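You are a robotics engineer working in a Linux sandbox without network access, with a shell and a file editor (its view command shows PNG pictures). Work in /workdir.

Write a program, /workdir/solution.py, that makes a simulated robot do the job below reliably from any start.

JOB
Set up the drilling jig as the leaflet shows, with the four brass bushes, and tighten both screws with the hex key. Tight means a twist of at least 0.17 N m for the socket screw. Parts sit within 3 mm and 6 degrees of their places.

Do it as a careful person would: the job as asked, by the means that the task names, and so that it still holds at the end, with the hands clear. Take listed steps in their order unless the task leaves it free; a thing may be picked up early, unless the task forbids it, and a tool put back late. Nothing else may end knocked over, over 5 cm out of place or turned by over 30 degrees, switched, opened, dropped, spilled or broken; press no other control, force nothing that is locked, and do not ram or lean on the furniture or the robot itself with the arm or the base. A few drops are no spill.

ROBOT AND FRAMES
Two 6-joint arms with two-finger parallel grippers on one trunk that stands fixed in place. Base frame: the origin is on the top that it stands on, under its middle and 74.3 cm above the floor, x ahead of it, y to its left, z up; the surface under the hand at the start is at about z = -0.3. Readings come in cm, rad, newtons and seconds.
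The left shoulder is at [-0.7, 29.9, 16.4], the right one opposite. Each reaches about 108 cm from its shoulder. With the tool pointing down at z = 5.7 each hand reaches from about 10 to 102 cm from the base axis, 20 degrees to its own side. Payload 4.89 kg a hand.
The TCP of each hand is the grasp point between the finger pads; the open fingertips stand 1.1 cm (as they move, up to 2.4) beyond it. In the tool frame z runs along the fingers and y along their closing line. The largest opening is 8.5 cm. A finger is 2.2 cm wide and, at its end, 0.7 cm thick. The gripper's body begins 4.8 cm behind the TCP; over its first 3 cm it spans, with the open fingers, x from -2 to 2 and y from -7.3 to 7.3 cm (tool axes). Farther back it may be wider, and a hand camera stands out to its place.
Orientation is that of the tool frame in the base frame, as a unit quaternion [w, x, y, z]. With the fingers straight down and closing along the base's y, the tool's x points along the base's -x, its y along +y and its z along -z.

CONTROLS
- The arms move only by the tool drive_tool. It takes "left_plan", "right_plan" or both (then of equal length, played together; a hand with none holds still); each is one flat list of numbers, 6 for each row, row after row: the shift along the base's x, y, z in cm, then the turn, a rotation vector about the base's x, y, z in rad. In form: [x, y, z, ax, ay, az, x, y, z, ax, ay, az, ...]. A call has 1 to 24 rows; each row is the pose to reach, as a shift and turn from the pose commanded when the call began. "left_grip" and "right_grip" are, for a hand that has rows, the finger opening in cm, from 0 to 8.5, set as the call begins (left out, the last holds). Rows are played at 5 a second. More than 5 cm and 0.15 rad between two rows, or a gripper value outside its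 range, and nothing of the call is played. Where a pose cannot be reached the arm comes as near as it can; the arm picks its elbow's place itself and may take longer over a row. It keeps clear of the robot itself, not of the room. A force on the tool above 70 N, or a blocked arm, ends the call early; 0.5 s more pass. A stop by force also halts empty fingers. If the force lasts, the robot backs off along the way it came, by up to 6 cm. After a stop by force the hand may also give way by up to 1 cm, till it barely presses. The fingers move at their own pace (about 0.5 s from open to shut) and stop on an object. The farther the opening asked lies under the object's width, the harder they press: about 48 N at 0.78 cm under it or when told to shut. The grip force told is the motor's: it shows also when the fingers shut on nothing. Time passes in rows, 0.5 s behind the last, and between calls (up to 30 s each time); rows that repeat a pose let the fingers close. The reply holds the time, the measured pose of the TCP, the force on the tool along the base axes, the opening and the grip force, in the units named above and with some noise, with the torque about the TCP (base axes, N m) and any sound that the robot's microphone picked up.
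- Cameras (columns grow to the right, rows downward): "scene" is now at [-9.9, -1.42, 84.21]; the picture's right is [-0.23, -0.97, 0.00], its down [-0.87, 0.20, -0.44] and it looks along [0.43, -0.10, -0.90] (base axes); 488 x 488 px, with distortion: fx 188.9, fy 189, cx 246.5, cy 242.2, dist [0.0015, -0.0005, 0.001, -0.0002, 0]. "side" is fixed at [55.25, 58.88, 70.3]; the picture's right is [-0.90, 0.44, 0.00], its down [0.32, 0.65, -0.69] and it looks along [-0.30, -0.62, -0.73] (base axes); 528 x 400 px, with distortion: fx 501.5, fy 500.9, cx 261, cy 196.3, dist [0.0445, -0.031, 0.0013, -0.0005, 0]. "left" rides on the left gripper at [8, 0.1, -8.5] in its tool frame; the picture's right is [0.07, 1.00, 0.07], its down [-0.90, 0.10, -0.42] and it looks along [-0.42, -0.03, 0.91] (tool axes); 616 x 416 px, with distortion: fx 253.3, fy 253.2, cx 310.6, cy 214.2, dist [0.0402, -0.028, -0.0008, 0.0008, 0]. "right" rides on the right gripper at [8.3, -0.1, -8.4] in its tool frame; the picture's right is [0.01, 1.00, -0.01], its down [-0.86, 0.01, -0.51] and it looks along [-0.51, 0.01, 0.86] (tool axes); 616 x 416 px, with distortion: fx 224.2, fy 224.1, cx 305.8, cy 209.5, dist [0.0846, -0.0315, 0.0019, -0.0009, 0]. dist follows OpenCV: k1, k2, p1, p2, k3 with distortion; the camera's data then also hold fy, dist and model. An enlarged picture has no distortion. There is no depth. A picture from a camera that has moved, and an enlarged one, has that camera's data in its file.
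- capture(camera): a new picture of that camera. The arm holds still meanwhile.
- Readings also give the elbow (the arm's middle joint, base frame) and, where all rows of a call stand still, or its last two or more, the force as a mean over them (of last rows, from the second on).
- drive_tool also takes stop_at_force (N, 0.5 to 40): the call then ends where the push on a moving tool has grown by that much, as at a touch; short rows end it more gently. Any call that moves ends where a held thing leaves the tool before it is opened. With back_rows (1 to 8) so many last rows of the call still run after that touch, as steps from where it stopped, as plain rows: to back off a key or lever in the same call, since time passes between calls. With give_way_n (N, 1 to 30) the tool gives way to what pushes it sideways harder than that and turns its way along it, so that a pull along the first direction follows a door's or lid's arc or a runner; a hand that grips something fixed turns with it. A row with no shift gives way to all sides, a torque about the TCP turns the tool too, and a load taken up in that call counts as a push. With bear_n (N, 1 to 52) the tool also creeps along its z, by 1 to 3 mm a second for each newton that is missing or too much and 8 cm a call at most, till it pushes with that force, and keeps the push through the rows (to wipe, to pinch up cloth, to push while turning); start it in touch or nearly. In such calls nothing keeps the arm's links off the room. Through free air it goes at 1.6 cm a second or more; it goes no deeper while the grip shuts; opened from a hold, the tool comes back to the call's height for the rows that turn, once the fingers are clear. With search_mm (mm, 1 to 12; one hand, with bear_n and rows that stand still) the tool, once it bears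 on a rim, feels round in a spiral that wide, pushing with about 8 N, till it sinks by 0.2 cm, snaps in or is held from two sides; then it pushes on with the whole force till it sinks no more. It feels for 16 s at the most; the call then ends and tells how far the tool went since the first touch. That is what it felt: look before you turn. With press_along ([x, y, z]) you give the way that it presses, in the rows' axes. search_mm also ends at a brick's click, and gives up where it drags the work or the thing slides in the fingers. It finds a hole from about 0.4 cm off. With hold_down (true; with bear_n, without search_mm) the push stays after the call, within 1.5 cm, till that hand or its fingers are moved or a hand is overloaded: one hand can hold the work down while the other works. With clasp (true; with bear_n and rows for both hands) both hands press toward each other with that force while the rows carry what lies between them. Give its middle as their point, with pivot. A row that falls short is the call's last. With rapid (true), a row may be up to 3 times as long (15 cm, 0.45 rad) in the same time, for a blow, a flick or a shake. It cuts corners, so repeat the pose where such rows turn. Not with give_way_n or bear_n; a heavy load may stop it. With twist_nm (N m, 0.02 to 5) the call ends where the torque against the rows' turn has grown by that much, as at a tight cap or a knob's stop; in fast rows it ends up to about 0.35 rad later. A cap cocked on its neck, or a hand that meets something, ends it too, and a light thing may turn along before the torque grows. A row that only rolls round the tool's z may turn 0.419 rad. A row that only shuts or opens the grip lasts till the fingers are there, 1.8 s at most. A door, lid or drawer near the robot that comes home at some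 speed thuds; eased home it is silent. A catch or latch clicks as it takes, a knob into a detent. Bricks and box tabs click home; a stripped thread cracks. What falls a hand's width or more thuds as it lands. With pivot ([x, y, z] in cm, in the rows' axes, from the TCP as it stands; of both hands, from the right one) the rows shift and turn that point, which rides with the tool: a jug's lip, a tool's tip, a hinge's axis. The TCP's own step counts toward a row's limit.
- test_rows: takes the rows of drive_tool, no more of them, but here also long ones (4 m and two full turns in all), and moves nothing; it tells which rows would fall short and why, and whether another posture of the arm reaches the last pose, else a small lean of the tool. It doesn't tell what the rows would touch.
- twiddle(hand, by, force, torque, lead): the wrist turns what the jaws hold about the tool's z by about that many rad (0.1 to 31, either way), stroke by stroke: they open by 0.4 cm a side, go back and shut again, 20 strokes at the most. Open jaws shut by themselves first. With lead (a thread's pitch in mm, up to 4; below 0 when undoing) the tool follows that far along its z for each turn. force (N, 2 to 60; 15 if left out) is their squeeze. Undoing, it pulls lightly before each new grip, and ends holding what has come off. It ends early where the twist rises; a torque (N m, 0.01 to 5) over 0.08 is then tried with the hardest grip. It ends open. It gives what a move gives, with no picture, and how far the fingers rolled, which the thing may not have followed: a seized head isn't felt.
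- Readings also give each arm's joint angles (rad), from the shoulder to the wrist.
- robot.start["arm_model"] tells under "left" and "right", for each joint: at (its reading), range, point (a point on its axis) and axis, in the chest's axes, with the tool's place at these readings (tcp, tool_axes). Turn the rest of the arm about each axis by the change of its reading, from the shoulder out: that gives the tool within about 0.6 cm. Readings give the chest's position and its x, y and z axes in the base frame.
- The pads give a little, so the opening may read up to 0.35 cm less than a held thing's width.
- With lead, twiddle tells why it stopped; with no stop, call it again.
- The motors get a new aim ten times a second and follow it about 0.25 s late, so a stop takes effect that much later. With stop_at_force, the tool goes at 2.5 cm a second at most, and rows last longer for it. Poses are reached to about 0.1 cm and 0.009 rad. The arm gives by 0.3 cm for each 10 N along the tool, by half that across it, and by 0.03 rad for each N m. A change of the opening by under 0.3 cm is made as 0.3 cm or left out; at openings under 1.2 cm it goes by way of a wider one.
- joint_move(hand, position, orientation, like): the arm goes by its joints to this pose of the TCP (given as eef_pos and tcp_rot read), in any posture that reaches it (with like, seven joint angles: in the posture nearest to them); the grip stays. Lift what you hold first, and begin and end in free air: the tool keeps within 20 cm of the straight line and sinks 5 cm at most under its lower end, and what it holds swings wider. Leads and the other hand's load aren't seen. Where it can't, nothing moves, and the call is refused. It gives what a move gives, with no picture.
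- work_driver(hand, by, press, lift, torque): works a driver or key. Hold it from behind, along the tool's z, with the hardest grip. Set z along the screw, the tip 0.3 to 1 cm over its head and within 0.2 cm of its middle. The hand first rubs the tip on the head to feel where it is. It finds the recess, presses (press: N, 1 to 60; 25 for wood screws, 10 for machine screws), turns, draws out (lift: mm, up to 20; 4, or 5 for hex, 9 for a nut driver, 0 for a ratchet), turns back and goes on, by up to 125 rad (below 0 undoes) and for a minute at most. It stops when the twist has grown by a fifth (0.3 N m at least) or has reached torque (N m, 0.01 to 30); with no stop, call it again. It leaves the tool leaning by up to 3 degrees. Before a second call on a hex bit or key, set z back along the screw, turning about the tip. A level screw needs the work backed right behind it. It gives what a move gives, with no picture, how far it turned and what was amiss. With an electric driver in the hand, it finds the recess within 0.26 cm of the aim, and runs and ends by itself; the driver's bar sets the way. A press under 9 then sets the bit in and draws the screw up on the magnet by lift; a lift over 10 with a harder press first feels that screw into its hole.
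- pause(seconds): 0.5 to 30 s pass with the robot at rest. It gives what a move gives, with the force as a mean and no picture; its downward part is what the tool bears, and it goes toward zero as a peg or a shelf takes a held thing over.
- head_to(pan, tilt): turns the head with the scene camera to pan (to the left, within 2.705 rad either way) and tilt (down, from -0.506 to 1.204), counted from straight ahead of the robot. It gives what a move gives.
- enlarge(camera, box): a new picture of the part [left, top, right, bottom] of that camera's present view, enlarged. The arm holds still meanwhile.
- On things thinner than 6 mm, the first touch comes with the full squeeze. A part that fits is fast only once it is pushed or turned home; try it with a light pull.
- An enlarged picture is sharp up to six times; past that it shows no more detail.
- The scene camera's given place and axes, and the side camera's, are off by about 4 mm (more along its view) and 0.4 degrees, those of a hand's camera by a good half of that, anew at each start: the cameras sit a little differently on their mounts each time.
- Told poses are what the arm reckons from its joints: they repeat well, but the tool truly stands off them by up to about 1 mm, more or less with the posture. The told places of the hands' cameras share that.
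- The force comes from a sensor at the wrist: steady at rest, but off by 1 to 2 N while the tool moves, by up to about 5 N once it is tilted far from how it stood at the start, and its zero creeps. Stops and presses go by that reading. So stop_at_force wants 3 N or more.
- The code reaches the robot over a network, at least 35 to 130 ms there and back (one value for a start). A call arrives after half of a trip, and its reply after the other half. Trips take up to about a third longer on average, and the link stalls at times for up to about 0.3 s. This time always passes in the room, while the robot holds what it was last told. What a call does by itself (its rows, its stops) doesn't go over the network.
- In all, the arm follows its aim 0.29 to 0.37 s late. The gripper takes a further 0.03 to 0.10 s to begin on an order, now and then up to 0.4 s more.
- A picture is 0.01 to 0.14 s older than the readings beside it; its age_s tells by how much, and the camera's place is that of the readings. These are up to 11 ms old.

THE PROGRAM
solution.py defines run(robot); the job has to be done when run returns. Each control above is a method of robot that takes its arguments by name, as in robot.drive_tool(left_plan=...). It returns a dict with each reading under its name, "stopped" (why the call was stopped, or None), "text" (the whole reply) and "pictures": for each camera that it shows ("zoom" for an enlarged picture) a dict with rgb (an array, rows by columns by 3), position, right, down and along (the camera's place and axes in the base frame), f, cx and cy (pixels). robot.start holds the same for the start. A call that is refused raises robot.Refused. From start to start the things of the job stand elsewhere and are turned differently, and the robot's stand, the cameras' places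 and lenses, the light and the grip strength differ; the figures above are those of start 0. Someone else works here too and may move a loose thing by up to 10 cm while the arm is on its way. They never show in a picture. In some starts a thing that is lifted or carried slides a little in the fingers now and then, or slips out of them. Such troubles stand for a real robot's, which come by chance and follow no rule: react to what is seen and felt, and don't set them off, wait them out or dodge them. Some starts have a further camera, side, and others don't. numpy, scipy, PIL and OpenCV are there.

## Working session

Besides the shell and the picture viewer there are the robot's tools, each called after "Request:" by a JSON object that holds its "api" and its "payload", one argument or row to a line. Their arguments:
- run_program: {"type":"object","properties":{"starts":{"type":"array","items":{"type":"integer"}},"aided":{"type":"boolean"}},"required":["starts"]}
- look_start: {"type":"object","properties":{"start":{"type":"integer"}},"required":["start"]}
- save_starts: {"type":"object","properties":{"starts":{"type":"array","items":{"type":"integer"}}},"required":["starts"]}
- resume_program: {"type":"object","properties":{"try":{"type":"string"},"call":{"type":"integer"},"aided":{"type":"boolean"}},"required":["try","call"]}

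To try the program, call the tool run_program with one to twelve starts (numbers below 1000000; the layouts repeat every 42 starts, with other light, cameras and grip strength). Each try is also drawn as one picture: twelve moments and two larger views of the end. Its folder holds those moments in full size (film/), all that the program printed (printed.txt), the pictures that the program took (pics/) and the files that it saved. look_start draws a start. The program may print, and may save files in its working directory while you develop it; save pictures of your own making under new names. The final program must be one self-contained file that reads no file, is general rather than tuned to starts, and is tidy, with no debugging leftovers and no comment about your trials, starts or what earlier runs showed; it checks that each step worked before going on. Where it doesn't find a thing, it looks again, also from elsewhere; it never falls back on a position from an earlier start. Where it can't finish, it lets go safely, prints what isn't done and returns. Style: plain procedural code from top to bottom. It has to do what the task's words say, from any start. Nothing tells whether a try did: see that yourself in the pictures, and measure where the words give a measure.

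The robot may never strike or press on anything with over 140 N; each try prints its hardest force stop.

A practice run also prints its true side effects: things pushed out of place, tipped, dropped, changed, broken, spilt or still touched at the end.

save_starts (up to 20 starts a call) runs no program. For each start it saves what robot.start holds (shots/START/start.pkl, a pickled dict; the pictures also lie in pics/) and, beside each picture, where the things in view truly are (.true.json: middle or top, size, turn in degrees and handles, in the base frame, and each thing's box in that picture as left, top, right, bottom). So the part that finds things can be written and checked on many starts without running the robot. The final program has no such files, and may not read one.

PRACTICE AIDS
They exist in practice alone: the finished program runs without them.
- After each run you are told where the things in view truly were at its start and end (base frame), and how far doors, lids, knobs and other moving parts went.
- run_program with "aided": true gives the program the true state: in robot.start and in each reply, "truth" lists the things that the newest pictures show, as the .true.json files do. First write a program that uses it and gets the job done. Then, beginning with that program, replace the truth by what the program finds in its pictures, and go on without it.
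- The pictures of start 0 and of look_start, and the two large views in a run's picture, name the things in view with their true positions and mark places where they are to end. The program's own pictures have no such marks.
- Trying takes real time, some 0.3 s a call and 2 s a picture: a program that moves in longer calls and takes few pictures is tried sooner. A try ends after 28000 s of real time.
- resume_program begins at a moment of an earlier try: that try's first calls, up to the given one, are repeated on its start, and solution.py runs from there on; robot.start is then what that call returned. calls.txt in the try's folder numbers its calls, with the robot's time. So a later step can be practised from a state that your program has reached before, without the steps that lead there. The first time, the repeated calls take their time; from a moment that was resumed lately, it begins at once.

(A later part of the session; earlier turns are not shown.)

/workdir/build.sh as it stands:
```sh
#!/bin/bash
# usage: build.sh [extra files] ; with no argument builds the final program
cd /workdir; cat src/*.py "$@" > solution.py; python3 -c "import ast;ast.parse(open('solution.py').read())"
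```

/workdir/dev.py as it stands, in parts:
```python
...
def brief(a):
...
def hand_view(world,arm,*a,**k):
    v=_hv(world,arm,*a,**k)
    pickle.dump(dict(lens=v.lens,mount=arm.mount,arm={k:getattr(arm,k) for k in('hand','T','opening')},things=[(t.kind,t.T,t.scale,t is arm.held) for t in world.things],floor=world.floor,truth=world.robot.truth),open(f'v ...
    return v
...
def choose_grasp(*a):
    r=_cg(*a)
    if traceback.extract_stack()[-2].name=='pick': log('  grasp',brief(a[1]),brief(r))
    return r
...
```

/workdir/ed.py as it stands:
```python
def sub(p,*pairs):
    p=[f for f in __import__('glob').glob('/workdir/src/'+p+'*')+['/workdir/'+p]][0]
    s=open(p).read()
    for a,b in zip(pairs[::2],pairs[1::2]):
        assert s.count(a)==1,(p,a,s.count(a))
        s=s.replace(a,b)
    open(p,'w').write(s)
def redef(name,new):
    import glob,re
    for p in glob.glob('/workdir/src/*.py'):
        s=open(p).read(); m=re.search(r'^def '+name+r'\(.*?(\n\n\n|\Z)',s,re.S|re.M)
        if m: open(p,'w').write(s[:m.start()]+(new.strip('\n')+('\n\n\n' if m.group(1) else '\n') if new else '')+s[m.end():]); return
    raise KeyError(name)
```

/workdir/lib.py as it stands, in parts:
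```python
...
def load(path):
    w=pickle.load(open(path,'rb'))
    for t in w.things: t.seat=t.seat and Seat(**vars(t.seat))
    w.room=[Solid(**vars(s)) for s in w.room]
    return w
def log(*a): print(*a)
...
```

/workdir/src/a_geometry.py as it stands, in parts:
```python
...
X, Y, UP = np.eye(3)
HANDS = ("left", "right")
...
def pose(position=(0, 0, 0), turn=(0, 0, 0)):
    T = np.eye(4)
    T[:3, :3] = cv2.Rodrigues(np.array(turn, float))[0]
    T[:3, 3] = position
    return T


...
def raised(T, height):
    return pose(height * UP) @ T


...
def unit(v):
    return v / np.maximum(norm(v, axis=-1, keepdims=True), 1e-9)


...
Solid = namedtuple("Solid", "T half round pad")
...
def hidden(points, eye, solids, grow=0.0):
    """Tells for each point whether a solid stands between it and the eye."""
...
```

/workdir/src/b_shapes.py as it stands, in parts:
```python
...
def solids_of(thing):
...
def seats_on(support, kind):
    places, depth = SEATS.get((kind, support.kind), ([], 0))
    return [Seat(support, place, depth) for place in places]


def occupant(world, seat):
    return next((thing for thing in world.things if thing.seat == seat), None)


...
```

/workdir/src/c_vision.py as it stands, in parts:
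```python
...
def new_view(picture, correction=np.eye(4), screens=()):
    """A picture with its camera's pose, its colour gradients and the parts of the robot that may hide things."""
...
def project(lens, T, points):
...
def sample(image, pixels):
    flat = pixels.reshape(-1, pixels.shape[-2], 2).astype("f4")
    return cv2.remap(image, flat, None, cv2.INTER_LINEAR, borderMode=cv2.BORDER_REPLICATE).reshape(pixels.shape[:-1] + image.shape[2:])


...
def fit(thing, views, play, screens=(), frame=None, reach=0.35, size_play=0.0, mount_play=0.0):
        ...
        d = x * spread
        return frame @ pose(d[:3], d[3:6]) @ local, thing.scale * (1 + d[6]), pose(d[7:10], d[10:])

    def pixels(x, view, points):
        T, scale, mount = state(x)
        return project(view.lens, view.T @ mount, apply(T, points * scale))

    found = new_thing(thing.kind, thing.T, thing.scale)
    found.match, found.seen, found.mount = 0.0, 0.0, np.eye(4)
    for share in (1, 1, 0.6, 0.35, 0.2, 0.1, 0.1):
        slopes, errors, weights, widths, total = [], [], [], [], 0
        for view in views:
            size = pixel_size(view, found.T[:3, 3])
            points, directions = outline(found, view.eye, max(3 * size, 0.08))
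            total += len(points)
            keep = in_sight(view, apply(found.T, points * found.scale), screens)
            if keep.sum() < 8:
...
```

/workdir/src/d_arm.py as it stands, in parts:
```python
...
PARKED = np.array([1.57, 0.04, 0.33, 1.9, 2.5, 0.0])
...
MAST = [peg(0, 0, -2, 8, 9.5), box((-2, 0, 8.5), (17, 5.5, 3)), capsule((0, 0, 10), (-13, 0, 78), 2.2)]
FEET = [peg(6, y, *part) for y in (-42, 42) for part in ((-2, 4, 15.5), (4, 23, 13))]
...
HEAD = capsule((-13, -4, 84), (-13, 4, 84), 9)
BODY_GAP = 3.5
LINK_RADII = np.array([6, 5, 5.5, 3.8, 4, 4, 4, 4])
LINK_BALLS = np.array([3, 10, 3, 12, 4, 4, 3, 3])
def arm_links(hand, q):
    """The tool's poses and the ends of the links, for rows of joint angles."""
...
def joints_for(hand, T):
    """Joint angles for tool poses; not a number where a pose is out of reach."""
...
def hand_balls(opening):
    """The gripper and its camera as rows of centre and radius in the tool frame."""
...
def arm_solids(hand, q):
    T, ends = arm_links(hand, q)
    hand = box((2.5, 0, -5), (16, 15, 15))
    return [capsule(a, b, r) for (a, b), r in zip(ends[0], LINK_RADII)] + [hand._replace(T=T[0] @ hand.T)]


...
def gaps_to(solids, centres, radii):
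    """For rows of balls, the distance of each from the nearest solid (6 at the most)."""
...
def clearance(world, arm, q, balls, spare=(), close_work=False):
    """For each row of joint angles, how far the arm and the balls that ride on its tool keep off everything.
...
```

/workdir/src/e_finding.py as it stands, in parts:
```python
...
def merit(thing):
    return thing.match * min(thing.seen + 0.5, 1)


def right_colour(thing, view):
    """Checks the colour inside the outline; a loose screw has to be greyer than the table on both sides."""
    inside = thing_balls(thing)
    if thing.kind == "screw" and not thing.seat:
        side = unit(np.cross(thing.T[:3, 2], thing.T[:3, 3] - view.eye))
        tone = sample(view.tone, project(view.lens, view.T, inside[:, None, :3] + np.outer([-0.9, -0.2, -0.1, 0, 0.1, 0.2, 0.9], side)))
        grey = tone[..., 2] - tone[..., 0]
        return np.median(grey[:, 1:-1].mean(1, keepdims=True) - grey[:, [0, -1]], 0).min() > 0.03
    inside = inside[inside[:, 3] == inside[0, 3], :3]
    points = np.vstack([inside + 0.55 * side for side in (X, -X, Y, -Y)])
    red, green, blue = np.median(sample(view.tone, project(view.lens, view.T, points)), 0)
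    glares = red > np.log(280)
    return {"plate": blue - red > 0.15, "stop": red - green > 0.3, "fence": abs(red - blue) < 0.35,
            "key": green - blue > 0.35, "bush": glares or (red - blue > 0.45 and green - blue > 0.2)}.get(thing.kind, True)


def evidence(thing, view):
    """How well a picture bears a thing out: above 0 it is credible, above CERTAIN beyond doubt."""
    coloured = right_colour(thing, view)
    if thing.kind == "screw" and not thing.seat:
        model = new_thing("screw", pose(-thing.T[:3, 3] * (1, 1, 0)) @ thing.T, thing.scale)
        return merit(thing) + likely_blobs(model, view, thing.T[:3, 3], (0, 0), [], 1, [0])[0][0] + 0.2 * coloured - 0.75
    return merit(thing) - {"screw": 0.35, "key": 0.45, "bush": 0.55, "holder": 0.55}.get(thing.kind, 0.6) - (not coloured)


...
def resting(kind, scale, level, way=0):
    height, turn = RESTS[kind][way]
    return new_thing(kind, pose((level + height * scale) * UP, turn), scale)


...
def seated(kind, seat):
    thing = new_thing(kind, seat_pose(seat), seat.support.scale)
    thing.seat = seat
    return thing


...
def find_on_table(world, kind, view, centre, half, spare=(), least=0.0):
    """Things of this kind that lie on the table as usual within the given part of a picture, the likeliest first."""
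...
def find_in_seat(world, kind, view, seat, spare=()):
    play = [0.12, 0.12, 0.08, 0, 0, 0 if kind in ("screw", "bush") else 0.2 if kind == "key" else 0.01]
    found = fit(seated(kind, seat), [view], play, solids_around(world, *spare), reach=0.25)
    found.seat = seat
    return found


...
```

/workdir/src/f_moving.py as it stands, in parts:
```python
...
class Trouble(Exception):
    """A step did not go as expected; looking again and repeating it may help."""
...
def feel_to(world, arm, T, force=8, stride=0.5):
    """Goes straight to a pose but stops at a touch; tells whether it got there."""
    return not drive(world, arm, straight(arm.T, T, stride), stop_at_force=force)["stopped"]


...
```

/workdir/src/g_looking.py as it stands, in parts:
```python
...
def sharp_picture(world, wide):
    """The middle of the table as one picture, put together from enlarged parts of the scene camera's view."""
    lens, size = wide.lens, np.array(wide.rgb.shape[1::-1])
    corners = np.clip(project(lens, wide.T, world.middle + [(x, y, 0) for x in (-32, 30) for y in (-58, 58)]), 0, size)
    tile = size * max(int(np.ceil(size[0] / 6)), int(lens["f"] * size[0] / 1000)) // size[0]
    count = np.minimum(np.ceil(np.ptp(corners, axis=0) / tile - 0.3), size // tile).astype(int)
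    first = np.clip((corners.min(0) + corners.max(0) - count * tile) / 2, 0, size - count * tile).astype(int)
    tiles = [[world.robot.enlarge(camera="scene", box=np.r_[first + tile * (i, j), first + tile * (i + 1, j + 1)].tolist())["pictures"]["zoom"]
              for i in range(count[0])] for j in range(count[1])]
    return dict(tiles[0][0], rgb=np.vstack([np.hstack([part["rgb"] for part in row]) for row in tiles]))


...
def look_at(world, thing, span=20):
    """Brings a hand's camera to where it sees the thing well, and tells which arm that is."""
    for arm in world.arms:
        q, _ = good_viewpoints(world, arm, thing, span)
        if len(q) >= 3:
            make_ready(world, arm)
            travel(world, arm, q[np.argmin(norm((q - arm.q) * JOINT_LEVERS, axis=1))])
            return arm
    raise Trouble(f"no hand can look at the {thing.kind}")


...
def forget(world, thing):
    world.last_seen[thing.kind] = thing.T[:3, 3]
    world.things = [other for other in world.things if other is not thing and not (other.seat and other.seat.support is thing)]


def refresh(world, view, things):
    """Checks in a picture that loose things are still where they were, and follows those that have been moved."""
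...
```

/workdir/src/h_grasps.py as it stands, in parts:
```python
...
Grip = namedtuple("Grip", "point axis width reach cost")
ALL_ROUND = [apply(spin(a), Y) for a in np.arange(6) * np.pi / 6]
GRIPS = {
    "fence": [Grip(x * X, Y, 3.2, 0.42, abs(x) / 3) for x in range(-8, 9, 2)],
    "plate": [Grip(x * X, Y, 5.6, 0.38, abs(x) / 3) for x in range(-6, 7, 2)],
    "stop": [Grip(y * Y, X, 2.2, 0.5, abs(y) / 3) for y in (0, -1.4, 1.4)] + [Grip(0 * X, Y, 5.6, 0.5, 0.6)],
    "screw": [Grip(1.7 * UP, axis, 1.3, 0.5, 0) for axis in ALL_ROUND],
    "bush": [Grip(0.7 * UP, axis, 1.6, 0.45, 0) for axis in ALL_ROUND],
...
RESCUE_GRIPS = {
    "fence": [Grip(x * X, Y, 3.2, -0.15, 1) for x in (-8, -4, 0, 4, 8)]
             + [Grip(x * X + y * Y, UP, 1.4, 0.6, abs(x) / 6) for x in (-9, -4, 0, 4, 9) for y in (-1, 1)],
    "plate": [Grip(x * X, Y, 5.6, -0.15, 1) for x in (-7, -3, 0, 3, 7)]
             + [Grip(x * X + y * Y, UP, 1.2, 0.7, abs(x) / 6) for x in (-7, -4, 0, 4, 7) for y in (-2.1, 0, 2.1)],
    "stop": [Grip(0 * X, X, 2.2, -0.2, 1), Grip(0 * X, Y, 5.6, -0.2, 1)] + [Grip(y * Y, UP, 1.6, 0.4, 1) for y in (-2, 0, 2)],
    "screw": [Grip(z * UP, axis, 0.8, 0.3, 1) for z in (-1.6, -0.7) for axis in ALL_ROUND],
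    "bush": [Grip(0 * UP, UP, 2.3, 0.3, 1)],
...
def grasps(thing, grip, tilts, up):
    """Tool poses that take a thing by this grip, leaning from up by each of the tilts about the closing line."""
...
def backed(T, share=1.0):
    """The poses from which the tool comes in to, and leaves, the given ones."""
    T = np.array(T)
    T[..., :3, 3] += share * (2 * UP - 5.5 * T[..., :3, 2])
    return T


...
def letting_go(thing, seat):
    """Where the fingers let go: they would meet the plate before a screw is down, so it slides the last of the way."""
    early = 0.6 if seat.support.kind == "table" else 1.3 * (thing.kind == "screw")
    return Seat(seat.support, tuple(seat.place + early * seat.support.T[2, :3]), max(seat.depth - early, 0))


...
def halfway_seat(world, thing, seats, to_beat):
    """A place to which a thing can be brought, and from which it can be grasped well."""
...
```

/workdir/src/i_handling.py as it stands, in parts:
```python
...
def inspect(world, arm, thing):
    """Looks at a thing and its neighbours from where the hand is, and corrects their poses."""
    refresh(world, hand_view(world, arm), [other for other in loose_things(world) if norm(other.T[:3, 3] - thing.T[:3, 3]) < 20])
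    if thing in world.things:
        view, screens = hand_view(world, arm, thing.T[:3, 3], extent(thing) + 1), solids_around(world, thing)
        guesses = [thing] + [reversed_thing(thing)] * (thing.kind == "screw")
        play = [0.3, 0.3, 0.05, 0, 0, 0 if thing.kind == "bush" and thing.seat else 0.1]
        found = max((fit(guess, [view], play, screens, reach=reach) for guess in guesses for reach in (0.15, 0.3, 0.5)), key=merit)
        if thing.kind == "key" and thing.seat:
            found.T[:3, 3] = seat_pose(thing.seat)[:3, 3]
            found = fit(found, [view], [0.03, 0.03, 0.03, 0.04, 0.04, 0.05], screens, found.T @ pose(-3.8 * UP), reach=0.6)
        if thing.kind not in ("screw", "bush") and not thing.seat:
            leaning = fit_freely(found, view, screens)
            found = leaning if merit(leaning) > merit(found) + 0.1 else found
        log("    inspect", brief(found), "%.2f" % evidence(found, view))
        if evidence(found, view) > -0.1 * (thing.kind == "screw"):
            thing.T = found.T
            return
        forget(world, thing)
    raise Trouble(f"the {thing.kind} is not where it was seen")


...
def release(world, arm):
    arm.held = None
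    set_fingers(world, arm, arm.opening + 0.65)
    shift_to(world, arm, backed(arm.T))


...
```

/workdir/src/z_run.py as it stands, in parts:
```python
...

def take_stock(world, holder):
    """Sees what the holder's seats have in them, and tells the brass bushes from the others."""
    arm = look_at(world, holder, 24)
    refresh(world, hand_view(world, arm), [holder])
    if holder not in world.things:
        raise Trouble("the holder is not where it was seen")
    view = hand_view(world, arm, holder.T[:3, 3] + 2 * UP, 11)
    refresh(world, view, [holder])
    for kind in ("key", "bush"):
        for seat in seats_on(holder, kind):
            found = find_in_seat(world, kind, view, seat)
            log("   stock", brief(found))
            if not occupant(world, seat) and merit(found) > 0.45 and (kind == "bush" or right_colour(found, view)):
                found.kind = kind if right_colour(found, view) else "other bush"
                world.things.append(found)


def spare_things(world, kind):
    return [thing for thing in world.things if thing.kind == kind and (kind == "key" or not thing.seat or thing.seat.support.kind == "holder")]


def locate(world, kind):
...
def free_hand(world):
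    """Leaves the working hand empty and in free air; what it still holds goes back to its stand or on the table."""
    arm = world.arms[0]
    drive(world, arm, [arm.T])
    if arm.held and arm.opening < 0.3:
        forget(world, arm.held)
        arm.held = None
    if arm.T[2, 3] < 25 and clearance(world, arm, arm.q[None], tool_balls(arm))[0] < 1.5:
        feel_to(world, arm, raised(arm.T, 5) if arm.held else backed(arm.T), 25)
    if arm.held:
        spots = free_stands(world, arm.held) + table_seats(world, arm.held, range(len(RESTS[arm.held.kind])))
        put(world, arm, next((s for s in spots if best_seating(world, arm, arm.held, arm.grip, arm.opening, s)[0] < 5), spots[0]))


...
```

View /workdir/pics/a.png

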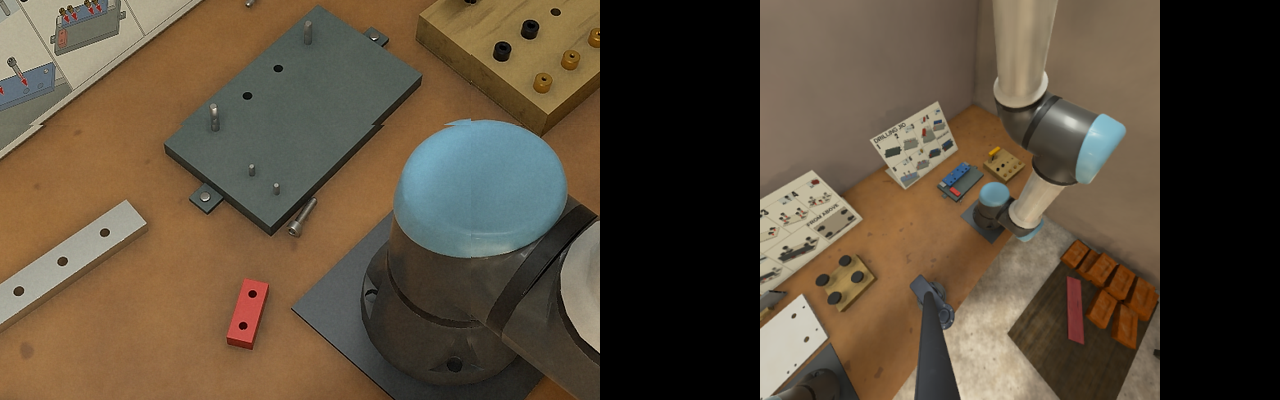

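```bash
cd /workdir && python3 - <<'E'
from ed import *
sub('e_','return thing.match * min(thing.seen + 0.5, 1)','return thing.match * min(2.5 * thing.seen, thing.seen + 0.5, 1)')
sub('g_','''    tiles = [[world.robot.enlarge(camera="scene", box=np.r_[first + tile * (i, j), first + tile * (i + 1, j + 1)].tolist())["pictures"]["zoom"]
              for i in range(count[0])] for j in range(count[1])]
    return dict(tiles[0][0], rgb=np.vstack([np.hstack([part["rgb"] for part in row]) for row in tiles]))
''','''    whole = None
    for index in map(np.array, np.ndindex(*count)):
        part = world.robot.enlarge(camera="scene", box=np.r_[first + tile * index, first + tile * (index + 1)].tolist())["pictures"]["zoom"]
        height, width, _ = part["rgb"].shape
        whole = whole or dict(part, rgb=np.tile(part["rgb"], (count[1], count[0], 1)))
        (left, top), k = index * (width, height), whole["f"] / part["f"]
        warp = np.array([[k, 0, whole["cx"] - left - k * part["cx"]], [0, k, whole["cy"] - top - k * part["cy"]]])
        whole["rgb"][top:top + height, left:left + width] = cv2.warpAffine(part["rgb"], warp, (width, height), borderMode=cv2.BORDER_REPLICATE)
    return whole
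''','''    raise Trouble(f"no hand can look at''','''    forget(world, thing)
    raise Trouble(f"no hand can look at''')
sub('h_','''for z in (-1.6, -0.7) for axis in ALL_ROUND],''','''for z in (-1.6, -0.7) for axis in ALL_ROUND] + [Grip(y * Y, UP, 4.2, 0.35, 1 + abs(y)) for y in (-0.7, 0, 0.7)],''')
redef('take_stock','''
def take_stock(world, holder):
    """Sees what the holder's seats have in them; a seat that can't be seen is taken to hold some other bush."""
    arm = look_at(world, holder, 24)
    refresh(world, hand_view(world, arm), [holder])
    if holder not in world.things:
        raise Trouble("the holder is not where it was seen")
    view = hand_view(world, arm, holder.T[:3, 3] + 2 * UP, 11)
    refresh(world, view, [holder])
    world.things = [thing for thing in world.things if thing.kind != "other bush"]
    for kind in ("key", "bush"):
        for seat in seats_on(holder, kind):
            found = find_in_seat(world, kind, view, seat)
            log("   stock", brief(found))
            if occupant(world, seat):
                continue
            if merit(found) > 0.45 and right_colour(found, view):
                world.things.append(found)
            elif kind == "bush" and (found.match > 0.45 or found.seen < 0.4):
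                world.things.append(seated("other bush", seat))
''')
sub('z_','''        feel_to(world, arm, raised(arm.T, 5) if arm.held else backed(arm.T), 25)
''','''        if not feel_to(world, arm, raised(arm.T, 5) if arm.held else backed(arm.T), 25) and arm.held:
            forget(world, arm.held)
            release(world, arm)
''')
E
cat > t.py <<'E'
from ds import *
w=load('runs/031_start2/w255.pkl'); o=w.overview
w.overview=v=new_view(o.lens,screens=[Solid(**vars(x)) for x in o.screens])
w0=load('runs/031_start2/w20.pkl'); w0.things=w0.things[:-1]
F=find_on_table(w0,'screw',v,w.middle,(32,64),least=-.4)
for f in F: print(brief(f),evidence(f,v),right_colour(f,v))
s=[f for f in F if abs(f.T[1,3]+40.5)<2][0]; s.T[:3,3]=[21.7,-40,.22]; s.scale=w.scale; w.things.append(s)
seat=seats_on([t for t in w.things if t.kind=='plate'][0],'screw')[1]
t=time.time(); print(brief(choose_grasp(w,s,[letting_go(s,seat)])),time.time()-t)
h=halfway_seat(w,s,[letting_go(s,seat)],np.inf); print(brief(h),time.time()-t, h and brief(choose_grasp(w,s,[letting_go(s,h)])))
E
python3 t.py
```

```text
<screw [ 45.01 -57.7    0.14] yaw -77.1 tilt 84.2 m0.55 s1.00> 0.586197003158363 True
<screw [ -2.05 -33.3    0.15] yaw 178.8 tilt 84.2 m0.49 s1.00> 0.06538275438685748 False
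<screw [ 21.66 -40.53   0.15] yaw 105.5 tilt 84.2 m0.68 s1.00> 0.012209873010472605 False
<screw [ 48.22 -25.76   0.15] yaw 86.3 tilt 84.2 m0.41 s0.95> -0.12104350839342382 False
<screw [ 14.53 -32.89   0.15] yaw -21.8 tilt 84.2 m0.22 s1.00> -0.12494759365569719 False
<screw [ 16.58 -34.45   0.15] yaw 135.7 tilt 84.2 m0.10 s1.00> -0.27717178696539346 False
None 0.12169837951660156
None 35.916313886642456 None
```

```bash
cd /workdir && cat >> lib.py <<'E'
def why(world,arm,T,balls,spare=()):
    q=joints_for(arm.hand,T)
    if np.isnan(q).any(): return 'ik'
    T,ends=arm_links(arm.hand,q)
    links=np.concatenate([np.linspace(ends[:,k,0],ends[:,k,1],n,axis=1) for k,n in enumerate(LINK_BALLS)],1)
    c=np.concatenate([links,balls[:,:3]@T[:,:3,:3].transpose(0,2,1)+T[:,None,:3,3]],1)
    r=np.r_[np.repeat(LINK_RADII,LINK_BALLS),balls[:,3]]; link=np.repeat(np.arange(9),[*LINK_BALLS,len(balls)])
    G={t.kind:gaps_to(solids_of(t),c,r) for t in world.things if t not in spare}
    G.update(room=gaps_to(world.room,c,r),floor=c[...,2]-r-world.floor,feet=np.where(link>=3,gaps_to(FEET,c,r)-BODY_GAP,9),mast=gaps_to(MAST+[HEAD],c,r)-BODY_GAP,parked=gaps_to(arm_solids(HANDS[arm.hand=='left'],PARKED),c,r)-BODY_GAP)
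    return ' '.join(f'{k}:{g.min():.2f}(L{link[g.argmin()]} r{r[g.argmin()]})' for k,g in G.items() if g.min()<.05) or 'ok %.2f'%clearance(world,arm,q,balls,spare,True)[0]
E
cat > t.py <<'E'
from ds import *
w=load('runs/031_start2/w255.pkl')
s=resting('screw',w.scale,w.floor); s.T=pose((21.7,-40,0),np.radians(105.5)*UP)@s.T; w.things.append(s)
choose_grasp(w,s,seats_on(w.things[5],'screw')[1:])
for g in RESCUE_GRIPS['screw'][-3:]+RESCUE_GRIPS['screw'][:1]+GRIPS['screw'][:1]:
  print(g.point,g.axis)
  for T in grasps(s,g,[-.3,0,.3],UP):
    arm=[a for a in w.arms if a.hand=='left'][0]
    print('  ',T[:3,2],T[:3,0],why(w,arm,T,hand_balls(g.width*w.scale+.6),[s]))
E
python3 t.py
```

```text
[-0.  -0.7 -0. ] [0. 0. 1.]
   [ 0.26  0.17 -0.95] [-0.93 -0.23 -0.29] jig:-1.43(L8 r0.72) floor:-0.04(L8 r0.1) feet:-6.78(L8 r2.8) mast:-4.22(L2 r5.5)
   [-0.03  0.1  -0.99] [-0.96 -0.27 -0.  ] jig:-1.51(L8 r0.72) floor:-0.05(L8 r0.1) feet:-4.37(L8 r2.8) mast:-0.81(L2 r5.5)
   [-0.31  0.01 -0.95] [-0.91 -0.28  0.29] jig:-1.30(L8 r0.72) floor:-0.04(L8 r0.1) feet:-1.17(L8 r2.8)
   [-0.31  0.01 -0.95] [ 0.91  0.28 -0.29] jig:-1.30(L8 r0.72) floor:-0.04(L8 r0.1)
   [-0.03  0.1  -0.99] [0.96 0.27 0.  ] jig:-1.51(L8 r0.72) floor:-0.05(L8 r0.1) mast:-0.81(L2 r5.5)
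   [ 0.26  0.17 -0.95] [0.93 0.23 0.29] jig:-1.43(L8 r0.72) floor:-0.04(L8 r0.1) feet:-3.71(L5 r4.0) mast:-4.22(L2 r5.5)
[0. 0. 0.] [0. 0. 1.]
   [ 0.26  0.17 -0.95] [-0.93 -0.23 -0.29] jig:-1.09(L8 r0.72) floor:-0.04(L8 r0.1) feet:-7.40(L8 r2.8) mast:-4.57(L2 r5.5) parked:-0.43(L8 r2.8)
   [-0.03  0.1  -0.99] [-0.96 -0.27 -0.  ] jig:-0.87(L8 r0.72) floor:-0.05(L8 r0.1) feet:-5.05(L8 r2.8) mast:-1.15(L2 r5.5)
   [-0.31  0.01 -0.95] [-0.91 -0.28  0.29] jig:-0.83(L8 r0.72) floor:-0.04(L8 r0.1) feet:-1.87(L8 r2.8)
   [-0.31  0.01 -0.95] [ 0.91  0.28 -0.29] jig:-0.83(L8 r0.72) floor:-0.04(L8 r0.1)
   [-0.03  0.1  -0.99] [0.96 0.27 0.  ] jig:-0.87(L8 r0.72) floor:-0.05(L8 r0.1) mast:-1.15(L2 r5.5)
   [ 0.26  0.17 -0.95] [0.93 0.23 0.29] jig:-1.09(L8 r0.72) floor:-0.04(L8 r0.1) feet:-4.19(L5 r4.0) mast:-4.57(L2 r5.5)
[0.  0.7 0. ] [0. 0. 1.]
   [ 0.26  0.17 -0.95] [-0.93 -0.23 -0.29] jig:-0.48(L8 r0.1) floor:-0.04(L8 r0.1) feet:-7.98(L8 r2.8) mast:-4.92(L2 r5.5) parked:-0.92(L8 r2.8)
   [-0.03  0.1  -0.99] [-0.96 -0.27 -0.  ] jig:-0.15(L8 r0.72) floor:-0.05(L8 r0.1) feet:-5.71(L8 r2.8) mast:-1.49(L2 r5.5) parked:-0.41(L8 r2.8)
   [-0.31  0.01 -0.95] [-0.91 -0.28  0.29] jig:-0.11(L8 r0.72) floor:-0.04(L8 r0.1) feet:-2.57(L8 r2.8)
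   [-0.31  0.01 -0.95] [ 0.91  0.28 -0.29] jig:-0.11(L8 r0.72) floor:-0.04(L8 r0.1)
   [-0.03  0.1  -0.99] [0.96 0.27 0.  ] jig:-0.15(L8 r0.72) floor:-0.05(L8 r0.1) mast:-1.49(L2 r5.5)
   [ 0.26  0.17 -0.95] [0.93 0.23 0.29] jig:-0.48(L8 r0.1) floor:-0.04(L8 r0.1) feet:-4.57(L5 r4.0) mast:-4.92(L2 r5.5)
[-0.  -0.  -1.6] [0. 1. 0.]
   [-0.08  0.28 -0.96] [ 0.26 -0.92 -0.3 ] ik
   [ 0.  0. -1.] [ 0.27 -0.96  0.  ] ik
   [ 0.08 -0.28 -0.96] [ 0.26 -0.92  0.3 ] ik
   [ 0.08 -0.28 -0.96] [-0.26  0.92 -0.3 ] jig:-1.46(L8 r0.72) stop:-0.69(L8 r0.72) feet:-1.52(L8 r2.5)
   [ 0.  0. -1.] [-0.27  0.96  0.  ] jig:-1.57(L8 r0.72) stop:-0.61(L8 r0.72) feet:-0.92(L8 r2.5) mast:-1.01(L2 r5.5)
   [-0.08  0.28 -0.96] [-0.26  0.92  0.3 ] ik
[0.  0.  1.7] [0. 1. 0.]
   [-0.08  0.28 -0.96] [ 0.26 -0.92 -0.3 ] ik
   [ 0.  0. -1.] [ 0.27 -0.96  0.  ] ik
   [ 0.08 -0.28 -0.96] [ 0.26 -0.92  0.3 ] ik
   [ 0.08 -0.28 -0.96] [-0.26  0.92 -0.3 ] jig:-1.02(L8 r0.72) stop:-0.16(L8 r0.72) feet:-1.43(L8 r2.5)
   [ 0.  0. -1.] [-0.27  0.96  0.  ] jig:-1.01(L8 r0.72) stop:-0.31(L8 r0.72) feet:-1.67(L8 r2.5) mast:-0.26(L2 r5.5)
   [-0.08  0.28 -0.96] [-0.26  0.92  0.3 ] jig:-0.99(L8 r0.72) stop:-0.51(L8 r0.72) feet:-1.19(L8 r2.5) mast:-1.64(L2 r5.5)
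```

```bash
cd /workdir && python3 - <<'E'
from ed import *
sub('h_',''' + [Grip(y * Y, UP, 4.2, 0.35, 1 + abs(y)) for y in (-0.7, 0, 0.7)],''','''
             + [Grip(y * Y, unit(np.array([0.1, skew, 1])), 4.2, 0.3, 1.5 + abs(y)) for y in (-0.5, 0, 0.5) for skew in (-0.2, 0, 0.2)],''')
sub('c_','found.match, found.seen, found.mount = 0.0, 0.0, np.eye(4)','found.match, found.seen, found.mount, found.screens = 0.0, 0.0, np.eye(4), screens')
sub('e_','''        tone = sample(view.tone, project(view.lens, view.T, inside[:, None, :3] + np.outer([-0.9, -0.2, -0.1, 0, 0.1, 0.2, 0.9], side)))
        grey = tone[..., 2] - tone[..., 0]
        return np.median(grey[:, 1:-1].mean(1, keepdims=True) - grey[:, [0, -1]], 0).min() > 0.03
''','''        across = np.outer([-0.9, -0.2, -0.1, 0, 0.1, 0.2, 0.9], side)
        tone = sample(view.tone, project(view.lens, view.T, inside[:, None, :3] + across))
        grey = tone[..., 2] - tone[..., 0]
        greyer = np.median(grey[:, 1:-1].mean(1, keepdims=True) - grey[:, [0, -1]], 0) > 0.03
        return greyer.any() and all(greyer | hidden(thing.T[:3, 3] + across[[0, -1]], view.eye, thing.screens, 0.4))
''','(0, 0), [], 1, [0])','(0, 0), thing.screens, 1, [0])')
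E
cat > t.py <<'E'
from ds import *
w=load('runs/031_start2/w255.pkl'); o=w.overview
w.overview=v=new_view(o.lens,screens=[Solid(**vars(x)) for x in o.screens])
w0=load('runs/031_start2/w20.pkl'); w0.things=w0.things[:-1]
F=find_on_table(w0,'screw',v,w.middle,(32,64),least=-.1)
for f in F: print(brief(f),evidence(f,v),right_colour(f,v))
s=[f for f in F if abs(f.T[1,3]+40.5)<2][0]; s.T[:3,3]=[21.5,-40,.22]; s.scale=w.scale; w.things.append(s)
seat=seats_on([t for t in w.things if t.kind=='plate'][0],'screw')[1]
t=time.time(); print(brief(choose_grasp(w,s,[letting_go(s,seat)])),time.time()-t)
h=halfway_seat(w,s,[letting_go(s,seat)],np.inf); print(brief(h),time.time()-t, h and brief(choose_grasp(w,s,[letting_go(s,h)])))
E
python3 t.py; ./build.sh dev.py
```

```text
<screw [ 45.01 -57.7    0.14] yaw -77.1 tilt 84.2 m0.55 s1.00> 0.586197003158363 True
<screw [ 21.66 -40.53   0.15] yaw 105.5 tilt 84.2 m0.68 s1.00> 0.343142531921224 True
<screw [ -2.05 -33.3    0.15] yaw 178.8 tilt 84.2 m0.49 s1.00> 0.06538275438685748 False
<screw [ 48.22 -25.76   0.15] yaw 86.3 tilt 84.2 m0.41 s0.95> -0.09650075126971513 True
None 0.11645722389221191
seat(table,[ 43.   -81.79   0.22]) 1.3364958763122559 plan(right 4.92 5.06 zin[0.74 0.67 0.06])
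```

Request:
{"api": "run_program", "payload": {
  "starts": [2,5,6,7,8,9,10,11,12,13],
  "aided": true
}}

```text
start 2: the program ran to its end; ended at 773 s after 465 calls; force stops 0; side effects: none; picture: runs/036_start2/film.png
truly, at the start (base frame, cm): jig fence middle [34.3, -18.4, 0.4], turned -96.0 degrees; side stop middle [18.2, -29.1, 0.5], turned -150.0 degrees; bush plate middle [19.7, -7.7, 0.3], turned 16.0 degrees; brass bush middle [13.3, -65.1, 4.0], turned 1.0 degrees; brass bush middle [13.0, -69.3, 4.0], turned -48.0 degrees; brass bush middle [12.7, -73.6, 4.0], turned 49.0 degrees; brass bush middle [12.4, -77.8, 4.0], turned -102.0 degrees; socket screw middle [21.7, -40.0, 0.2], turned -147.0 degrees; socket screw middle [44.8, -56.8, 0.2], turned 109.0 degrees; hex key middle [25.3, -69.2, 6.0], turned -94.0 degrees; black bush middle [18.3, -69.7, 4.0], turned -94.0 degrees; bush holder middle [18.7, -71.9, 1.8], turned -94.0 degrees; black bush middle [18.6, -65.5, 4.0], turned -94.0 degrees; cabinet leg middle [32.3, 14.0, 5.0], turned -88.0 degrees; cabinet leg middle [23.8, 13.7, 5.0], turned -88.0 degrees; cabinet leg middle [32.0, 22.5, 5.0], turned -88.0 degrees
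truly, at the end (base frame, cm): jig fence middle [34.6, -47.6, 2.3], turned 92.0 degrees; side stop middle [26.4, -39.5, 2.4], turned 92.0 degrees; bush plate middle [33.4, -47.7, 3.7], turned -88.0 degrees; brass bush middle [13.3, -65.1, 4.0], turned 1.0 degrees; brass bush middle [13.0, -69.3, 4.0], turned -48.0 degrees; brass bush middle [12.7, -73.6, 4.0], turned 49.0 degrees; brass bush middle [12.4, -77.8, 4.0], turned -102.0 degrees; socket screw middle [21.7, -40.0, 0.2], turned -147.0 degrees; socket screw middle [34.6, -45.3, 3.4], turned -78.0 degrees
Not done: screws, tightening, key back in its holder, bushes (the screw is not where it was seen).

start 5: the program ran to its end; ended at 584 s after 254 calls; force stops 0; side effects: none; picture: runs/036_start5/film.png
truly, at the start (base frame, cm): jig fence middle [43.4, 38.4, 0.1], turned -179.0 degrees; side stop middle [14.9, 32.5, 0.1], turned -38.0 degrees; bush plate middle [10.4, 16.6, 0.0], turned 73.0 degrees; brass bush middle [6.9, -17.4, 3.1], turned 82.0 degrees; brass bush middle [7.2, -21.0, 3.1], turned 57.0 degrees; brass bush middle [7.6, -24.7, 3.1], turned -98.0 degrees; brass bush middle [8.0, -28.4, 3.1], turned -85.0 degrees; socket screw middle [9.3, 1.0, -0.1], turned 146.0 degrees; socket screw middle [29.0, -9.3, -0.1], turned 155.0 degrees; leaflet middle [46.7, -1.4, 13.2], turned -87.0 degrees; hex key middle [17.7, -19.1, 5.0], turned -85.0 degrees; black bush middle [11.8, -20.6, 3.1], turned -85.0 degrees; black bush middle [11.5, -16.9, 3.1], turned -85.0 degrees; bush holder middle [12.5, -22.4, 1.3], turned -85.0 degrees
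truly, at the end (base frame, cm): jig fence middle [27.3, 5.8, 1.7], turned -91.0 degrees; side stop middle [20.4, 13.3, 1.8], turned 89.0 degrees; bush plate middle [26.1, 5.8, 2.9], turned -91.0 degrees; brass bush middle [6.9, -17.4, 3.1], turned 82.0 degrees; brass bush middle [7.2, -21.0, 3.1], turned 57.0 degrees; brass bush middle [7.6, -24.7, 3.1], turned -98.0 degrees; brass bush middle [8.0, -28.4, 3.1], turned -85.0 degrees; socket screw middle [9.3, 1.0, -0.1], turned 146.0 degrees; socket screw middle [27.3, 7.8, 2.6], turned -104.0 degrees
Not done: screws, tightening, key back in its holder, bushes (there is no way to grasp the screw).

start 6: the program ran to its end; ended at 969 s after 541 calls; force stops 0; side effects: none; picture: runs/036_start6/film.png
truly, at the start (base frame, cm): jig fence middle [32.8, 36.8, 0.6], turned 173.0 degrees; side stop middle [29.8, 9.6, 0.7], turned -4.0 degrees; bush plate middle [10.3, 18.5, 0.5], turned 93.0 degrees; brass bush middle [20.8, -19.6, 3.9], turned -25.0 degrees; brass bush middle [20.6, -23.4, 3.9], turned 31.0 degrees; brass bush middle [20.3, -27.3, 3.9], turned -176.0 degrees; brass bush middle [20.1, -31.2, 3.9], turned 22.0 degrees; socket screw middle [12.1, -27.3, 0.4], turned 11.0 degrees; socket screw middle [22.1, -44.0, 0.4], turned 163.0 degrees; leaflet middle [49.7, 0.2, 14.0], turned -89.0 degrees; hex key middle [31.8, -23.1, 5.8], turned -93.0 degrees
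truly, at the end (base frame, cm): jig fence middle [25.7, -4.0, 2.4], turned -91.0 degrees; side stop middle [18.6, 4.0, 2.5], turned 89.0 degrees; bush plate middle [24.5, -3.9, 3.6], turned -91.0 degrees; brass bush middle [22.9, -1.0, 4.3], turned -82.0 degrees; brass bush middle [22.8, -6.8, 4.3], turned -60.0 degrees; brass bush middle [23.0, 1.6, 4.3], turned 112.0 degrees; brass bush middle [22.8, -9.4, 4.3], turned 68.0 degrees; socket screw middle [25.8, -1.8, 3.0], turned 55.0 degrees; socket screw middle [25.7, -6.1, 3.0], turned 19.0 degrees
The jig is set up and both screws are tight.

start 7: the program ran to its end; ended at 1079 s after 539 calls; force stops 0; side effects: none; picture: runs/036_start7/film.png
truly, at the start (base frame, cm): jig fence middle [29.0, 36.3, 0.4], turned -117.0 degrees; side stop middle [18.4, -7.3, 0.5], turned 43.0 degrees; bush plate middle [1.3, 17.9, 0.3], turned -174.0 degrees; brass bush middle [26.5, -20.2, 4.0], turned -168.0 degrees; brass bush middle [27.0, -24.5, 4.0], turned 179.0 degrees; brass bush middle [27.5, -28.7, 4.0], turned 60.0 degrees; brass bush middle [28.0, -33.0, 4.0], turned 83.0 degrees; socket screw middle [23.0, -12.7, 0.2], turned -96.0 degrees; socket screw middle [10.6, -28.8, 0.2], turned 172.0 degrees; hex key middle [39.1, -21.9, 6.1], turned -83.0 degrees; leaflet middle [54.6, -8.0, 13.3], turned -90.0 degrees; bush holder middle [33.1, -25.9, 1.8], turned -83.0 degrees; black bush middle [32.3, -23.8, 4.0], turned -83.0 degrees; black bush middle [31.8, -19.6, 4.0], turned -83.0 degrees
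truly, at the end (base frame, cm): jig fence middle [33.8, 1.8, 2.3], turned -87.0 degrees; side stop middle [25.3, 9.9, 2.4], turned 93.0 degrees; bush plate middle [32.5, 1.8, 3.7], turned -87.0 degrees; brass bush middle [26.5, -20.2, 4.0], turned -168.0 degrees; brass bush middle [27.0, -24.5, 4.0], turned 179.0 degrees; brass bush middle [27.5, -28.7, 4.0], turned 60.0 degrees; brass bush middle [28.0, -33.0, 4.0], turned 83.0 degrees; socket screw middle [60.4, 10.7, 0.5], turned 1.0 degrees; socket screw middle [33.7, 4.2, 3.4], turned 76.0 degrees
Not done: screws, tightening, key back in its holder, bushes (the screw is not where it was seen).

start 8: the program ran to its end; ended at 281 s after 124 calls; force stops 0; side effects: none; picture: runs/036_start8/film.png
truly, at the start (base frame, cm): jig fence middle [33.4, 29.2, -0.2], turned 89.0 degrees; side stop middle [6.3, 7.7, -0.1], turned -153.0 degrees; bush plate middle [17.7, 30.9, -0.3], turned -17.0 degrees; brass bush middle [26.7, -14.5, 3.3], turned 146.0 degrees; brass bush middle [27.1, -18.7, 3.3], turned -75.0 degrees; brass bush middle [27.4, -22.9, 3.3], turned -164.0 degrees; brass bush middle [27.8, -27.1, 3.3], turned -61.0 degrees; socket screw middle [39.7, -1.6, -0.4], turned 89.0 degrees; socket screw middle [5.8, -20.9, -0.4], turned -52.0 degrees; hex key middle [39.1, -16.7, 5.4], turned -85.0 degrees; leaflet middle [52.8, -4.1, 12.4], turned -87.0 degrees; black bush middle [32.3, -18.3, 3.3], turned -85.0 degrees; bush holder middle [33.0, -20.3, 1.2], turned -85.0 degrees; black bush middle [32.0, -14.1, 3.3], turned -85.0 degrees
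truly, at the end (base frame, cm): jig fence middle [32.0, 2.1, 1.7], turned -89.0 degrees; side stop middle [6.3, 7.7, -0.1], turned -153.0 degrees; bush plate middle [17.7, 30.9, -0.3], turned -17.0 degrees; brass bush middle [26.7, -14.5, 3.3], turned 146.0 degrees; brass bush middle [27.1, -18.7, 3.3], turned -75.0 degrees; brass bush middle [27.4, -22.9, 3.3], turned -164.0 degrees; brass bush middle [27.8, -27.1, 3.3], turned -61.0 degrees; socket screw middle [39.7, -1.6, -0.4], turned 89.0 degrees; socket screw middle [5.8, -20.9, -0.4], turned -52.0 degrees
Not done: stop, plate, screws, tightening, key back in its holder, bushes (there is no way to grasp the stop).

start 9: the program ran to its end; ended at 1558 s after 870 calls; force stops 0; side effects: none; picture: runs/036_start9/film.png
truly, at the start (base frame, cm): jig fence middle [47.7, 45.4, 0.1], turned 75.0 degrees; side stop middle [20.7, 37.8, 0.2], turned -167.0 degrees; bush plate middle [27.9, 40.5, 0.0], turned -79.0 degrees; brass bush middle [26.1, -4.6, 3.4], turned 120.0 degrees; brass bush middle [24.8, -8.4, 3.4], turned 58.0 degrees; brass bush middle [23.5, -12.2, 3.4], turned -47.0 degrees; brass bush middle [22.1, -16.1, 3.4], turned -89.0 degrees; socket screw middle [13.0, -10.9, -0.1], turned 115.0 degrees; socket screw middle [25.3, -32.6, -0.1], turned 166.0 degrees; hex key middle [36.1, -11.2, 5.4], turned -109.0 degrees; leaflet middle [50.6, 8.2, 13.1], turned -85.0 degrees; black bush middle [30.9, -6.2, 3.4], turned -109.0 degrees; black bush middle [29.6, -10.0, 3.4], turned -109.0 degrees; bush holder middle [29.4, -12.1, 1.4], turned -109.0 degrees
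truly, at the end (base frame, cm): jig fence middle [33.6, 10.9, 1.9], turned 95.0 degrees; side stop middle [25.4, 18.4, 2.0], turned 94.0 degrees; bush plate middle [32.4, 10.9, 3.2], turned -86.0 degrees; brass bush middle [30.5, 13.8, 3.8], turned 110.0 degrees; brass bush middle [30.9, 7.7, 3.8], turned -24.0 degrees; brass bush middle [30.3, 16.5, 3.8], turned -23.0 degrees; brass bush middle [31.2, 5.0, 3.8], turned 128.0 degrees; socket screw middle [33.8, 8.7, 2.5], turned 81.0 degrees; socket screw middle [33.5, 13.1, 2.5], turned 52.0 degrees
Not done: bushes (a bush or the stop is not seen in its place).

start 10: the program ran to its end; ended at 397 s after 91 calls; force stops 0; side effects: none; picture: runs/036_start10/film.png
truly, at the start (base frame, cm): jig fence middle [16.4, 26.3, 0.5], turned -174.0 degrees; side stop middle [8.9, 16.5, 0.6], turned 132.0 degrees; bush plate middle [30.8, 26.3, 0.4], turned 79.0 degrees; brass bush middle [24.9, -15.5, 3.6], turned 40.0 degrees; brass bush middle [23.6, -19.1, 3.6], turned -82.0 degrees; brass bush middle [22.3, -22.6, 3.6], turned -146.0 degrees; brass bush middle [21.0, -26.1, 3.6], turned -91.0 degrees; socket screw middle [24.6, -37.1, 0.3], turned 42.0 degrees; socket screw middle [2.9, -15.5, 0.3], turned -139.0 degrees; leaflet middle [52.0, -5.1, 14.1], turned -83.0 degrees; hex key middle [34.1, -21.9, 5.5], turned -110.0 degrees; black bush middle [29.3, -17.1, 3.6], turned -110.0 degrees; black bush middle [28.0, -20.7, 3.6], turned -110.0 degrees; bush holder middle [27.8, -22.6, 1.7], turned -110.0 degrees
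truly, at the end (base frame, cm): jig fence middle [16.4, 26.3, 0.5], turned -174.0 degrees; side stop middle [8.9, 16.5, 0.6], turned 132.0 degrees; bush plate middle [30.8, 26.3, 0.4], turned 79.0 degrees; brass bush middle [24.9, -15.5, 3.6], turned 40.0 degrees; brass bush middle [23.6, -19.1, 3.6], turned -82.0 degrees; brass bush middle [22.3, -22.6, 3.6], turned -146.0 degrees; brass bush middle [21.0, -26.1, 3.6], turned -91.0 degrees; socket screw middle [24.6, -37.1, 0.3], turned 42.0 degrees; socket screw middle [2.9, -15.5, 0.3], turned -139.0 degrees
Not done: fence, stop, plate, screws, tightening, key back in its holder, bushes (there is no way to grasp the fence).

start 11: the program ran to its end; ended at 1065 s after 604 calls; force stops 0; side effects: none; picture: runs/036_start11/film.png
truly, at the start (base frame, cm): jig fence middle [42.8, 35.3, -0.1], turned 90.0 degrees; side stop middle [14.6, 19.1, 0.0], turned 62.0 degrees; bush plate middle [28.8, 34.6, -0.2], turned -104.0 degrees; brass bush middle [30.7, -16.2, 3.0], turned -81.0 degrees; brass bush middle [31.3, -19.9, 3.0], turned 29.0 degrees; brass bush middle [31.8, -23.5, 3.0], turned -124.0 degrees; brass bush middle [32.4, -27.2, 3.0], turned 177.0 degrees; socket screw middle [16.4, -15.2, -0.3], turned 112.0 degrees; socket screw middle [40.2, -4.9, -0.3], turned -146.0 degrees; leaflet middle [58.5, 19.8, 12.2], turned -87.0 degrees; hex key middle [41.6, -17.4, 4.8], turned -81.0 degrees; black bush middle [35.3, -15.5, 3.0], turned -81.0 degrees; black bush middle [35.8, -19.2, 3.0], turned -81.0 degrees; bush holder middle [36.6, -20.9, 1.1], turned -81.0 degrees
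truly, at the end (base frame, cm): jig fence middle [36.0, 11.2, 1.6], turned 95.0 degrees; side stop middle [28.5, 18.1, 1.6], turned 94.0 degrees; bush plate middle [34.9, 11.2, 2.8], turned -85.0 degrees; brass bush middle [33.2, 13.7, 3.4], turned -10.0 degrees; brass bush middle [33.6, 8.4, 3.4], turned 129.0 degrees; brass bush middle [32.9, 16.3, 3.4], turned -9.0 degrees; brass bush middle [33.8, 5.9, 3.4], turned 52.0 degrees; socket screw middle [36.2, 9.2, 2.1], turned 46.0 degrees; socket screw middle [35.9, 13.3, 2.1], turned -174.0 degrees
The jig is set up and both screws are tight.

start 12: the program ran to its end; ended at 2324 s after 1091 calls; force stops 0; side effects: none; picture: runs/036_start12/film.png
truly, at the start (base frame, cm): jig fence middle [19.2, 33.6, 0.2], turned -135.0 degrees; side stop middle [20.9, 13.6, 0.3], turned -94.0 degrees; bush plate middle [43.9, 20.5, 0.1], turned 80.0 degrees; brass bush middle [21.2, -26.5, 3.6], turned 146.0 degrees; brass bush middle [21.0, -30.6, 3.6], turned -13.0 degrees; brass bush middle [20.9, -34.6, 3.6], turned -155.0 degrees; brass bush middle [20.7, -38.6, 3.6], turned -49.0 degrees; socket screw middle [20.4, -10.4, 0.0], turned 124.0 degrees; socket screw middle [39.1, -14.5, 0.0], turned 105.0 degrees; leaflet middle [56.8, -7.2, 12.6], turned -93.0 degrees; hex key middle [32.7, -30.1, 5.6], turned -93.0 degrees; black bush middle [26.1, -30.8, 3.6], turned -93.0 degrees; black bush middle [26.2, -26.8, 3.6], turned -93.0 degrees; bush holder middle [26.5, -32.8, 1.5], turned -93.0 degrees
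truly, at the end (base frame, cm): jig fence middle [34.4, -3.6, 2.0], turned -94.0 degrees; side stop middle [27.4, 5.0, 2.1], turned 85.0 degrees; bush plate middle [33.2, -3.5, 3.3], turned -94.0 degrees; brass bush middle [21.2, -26.5, 3.6], turned 146.0 degrees; brass bush middle [21.1, -30.5, 3.6], turned -13.0 degrees; brass bush middle [20.9, -34.6, 3.6], turned -155.0 degrees; brass bush middle [20.7, -38.6, 3.6], turned -49.0 degrees; socket screw middle [34.2, -5.8, 3.0], turned -62.0 degrees; socket screw middle [34.8, -0.2, 6.1], turned -62.0 degrees
Not done: tightening, key back in its holder, bushes (the key lies askew in the fingers).

start 13: the program ran to its end; ended at 1177 s after 662 calls; force stops 0; side effects: none; picture: runs/036_start13/film.png
truly, at the start (base frame, cm): jig fence middle [38.3, 23.7, -0.2], turned -16.0 degrees; side stop middle [25.5, 11.7, -0.1], turned 42.0 degrees; bush plate middle [9.9, 26.7, -0.3], turned -2.0 degrees; brass bush middle [9.1, -17.6, 3.0], turned 37.0 degrees; brass bush middle [8.8, -21.4, 3.0], turned -170.0 degrees; brass bush middle [8.4, -25.2, 3.0], turned -62.0 degrees; brass bush middle [8.1, -29.1, 3.0], turned 45.0 degrees; socket screw middle [34.9, -8.6, -0.4], turned 78.0 degrees; socket screw middle [38.5, -16.4, -0.4], turned -168.0 degrees; leaflet middle [54.3, -10.2, 11.6], turned -85.0 degrees; hex key middle [19.8, -21.4, 4.9], turned -95.0 degrees; black bush middle [13.5, -21.8, 3.0], turned -95.0 degrees; black bush middle [13.9, -18.0, 3.0], turned -95.0 degrees; bush holder middle [13.8, -23.8, 1.1], turned -95.0 degrees
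truly, at the end (base frame, cm): jig fence middle [30.5, -5.5, 1.5], turned -90.0 degrees; side stop middle [23.3, 2.2, 1.6], turned -89.0 degrees; bush plate middle [29.4, -5.5, 2.8], turned -90.0 degrees; brass bush middle [27.8, -2.7, 3.4], turned 87.0 degrees; brass bush middle [27.8, -8.4, 3.4], turned -165.0 degrees; brass bush middle [27.7, -0.1, 3.4], turned -42.0 degrees; brass bush middle [27.8, -10.9, 3.4], turned -146.0 degrees; socket screw middle [30.5, -7.6, 2.1], turned -157.0 degrees; socket screw middle [30.5, -3.4, 2.1], turned -148.0 degrees
The jig is set up and both screws are tight.
```

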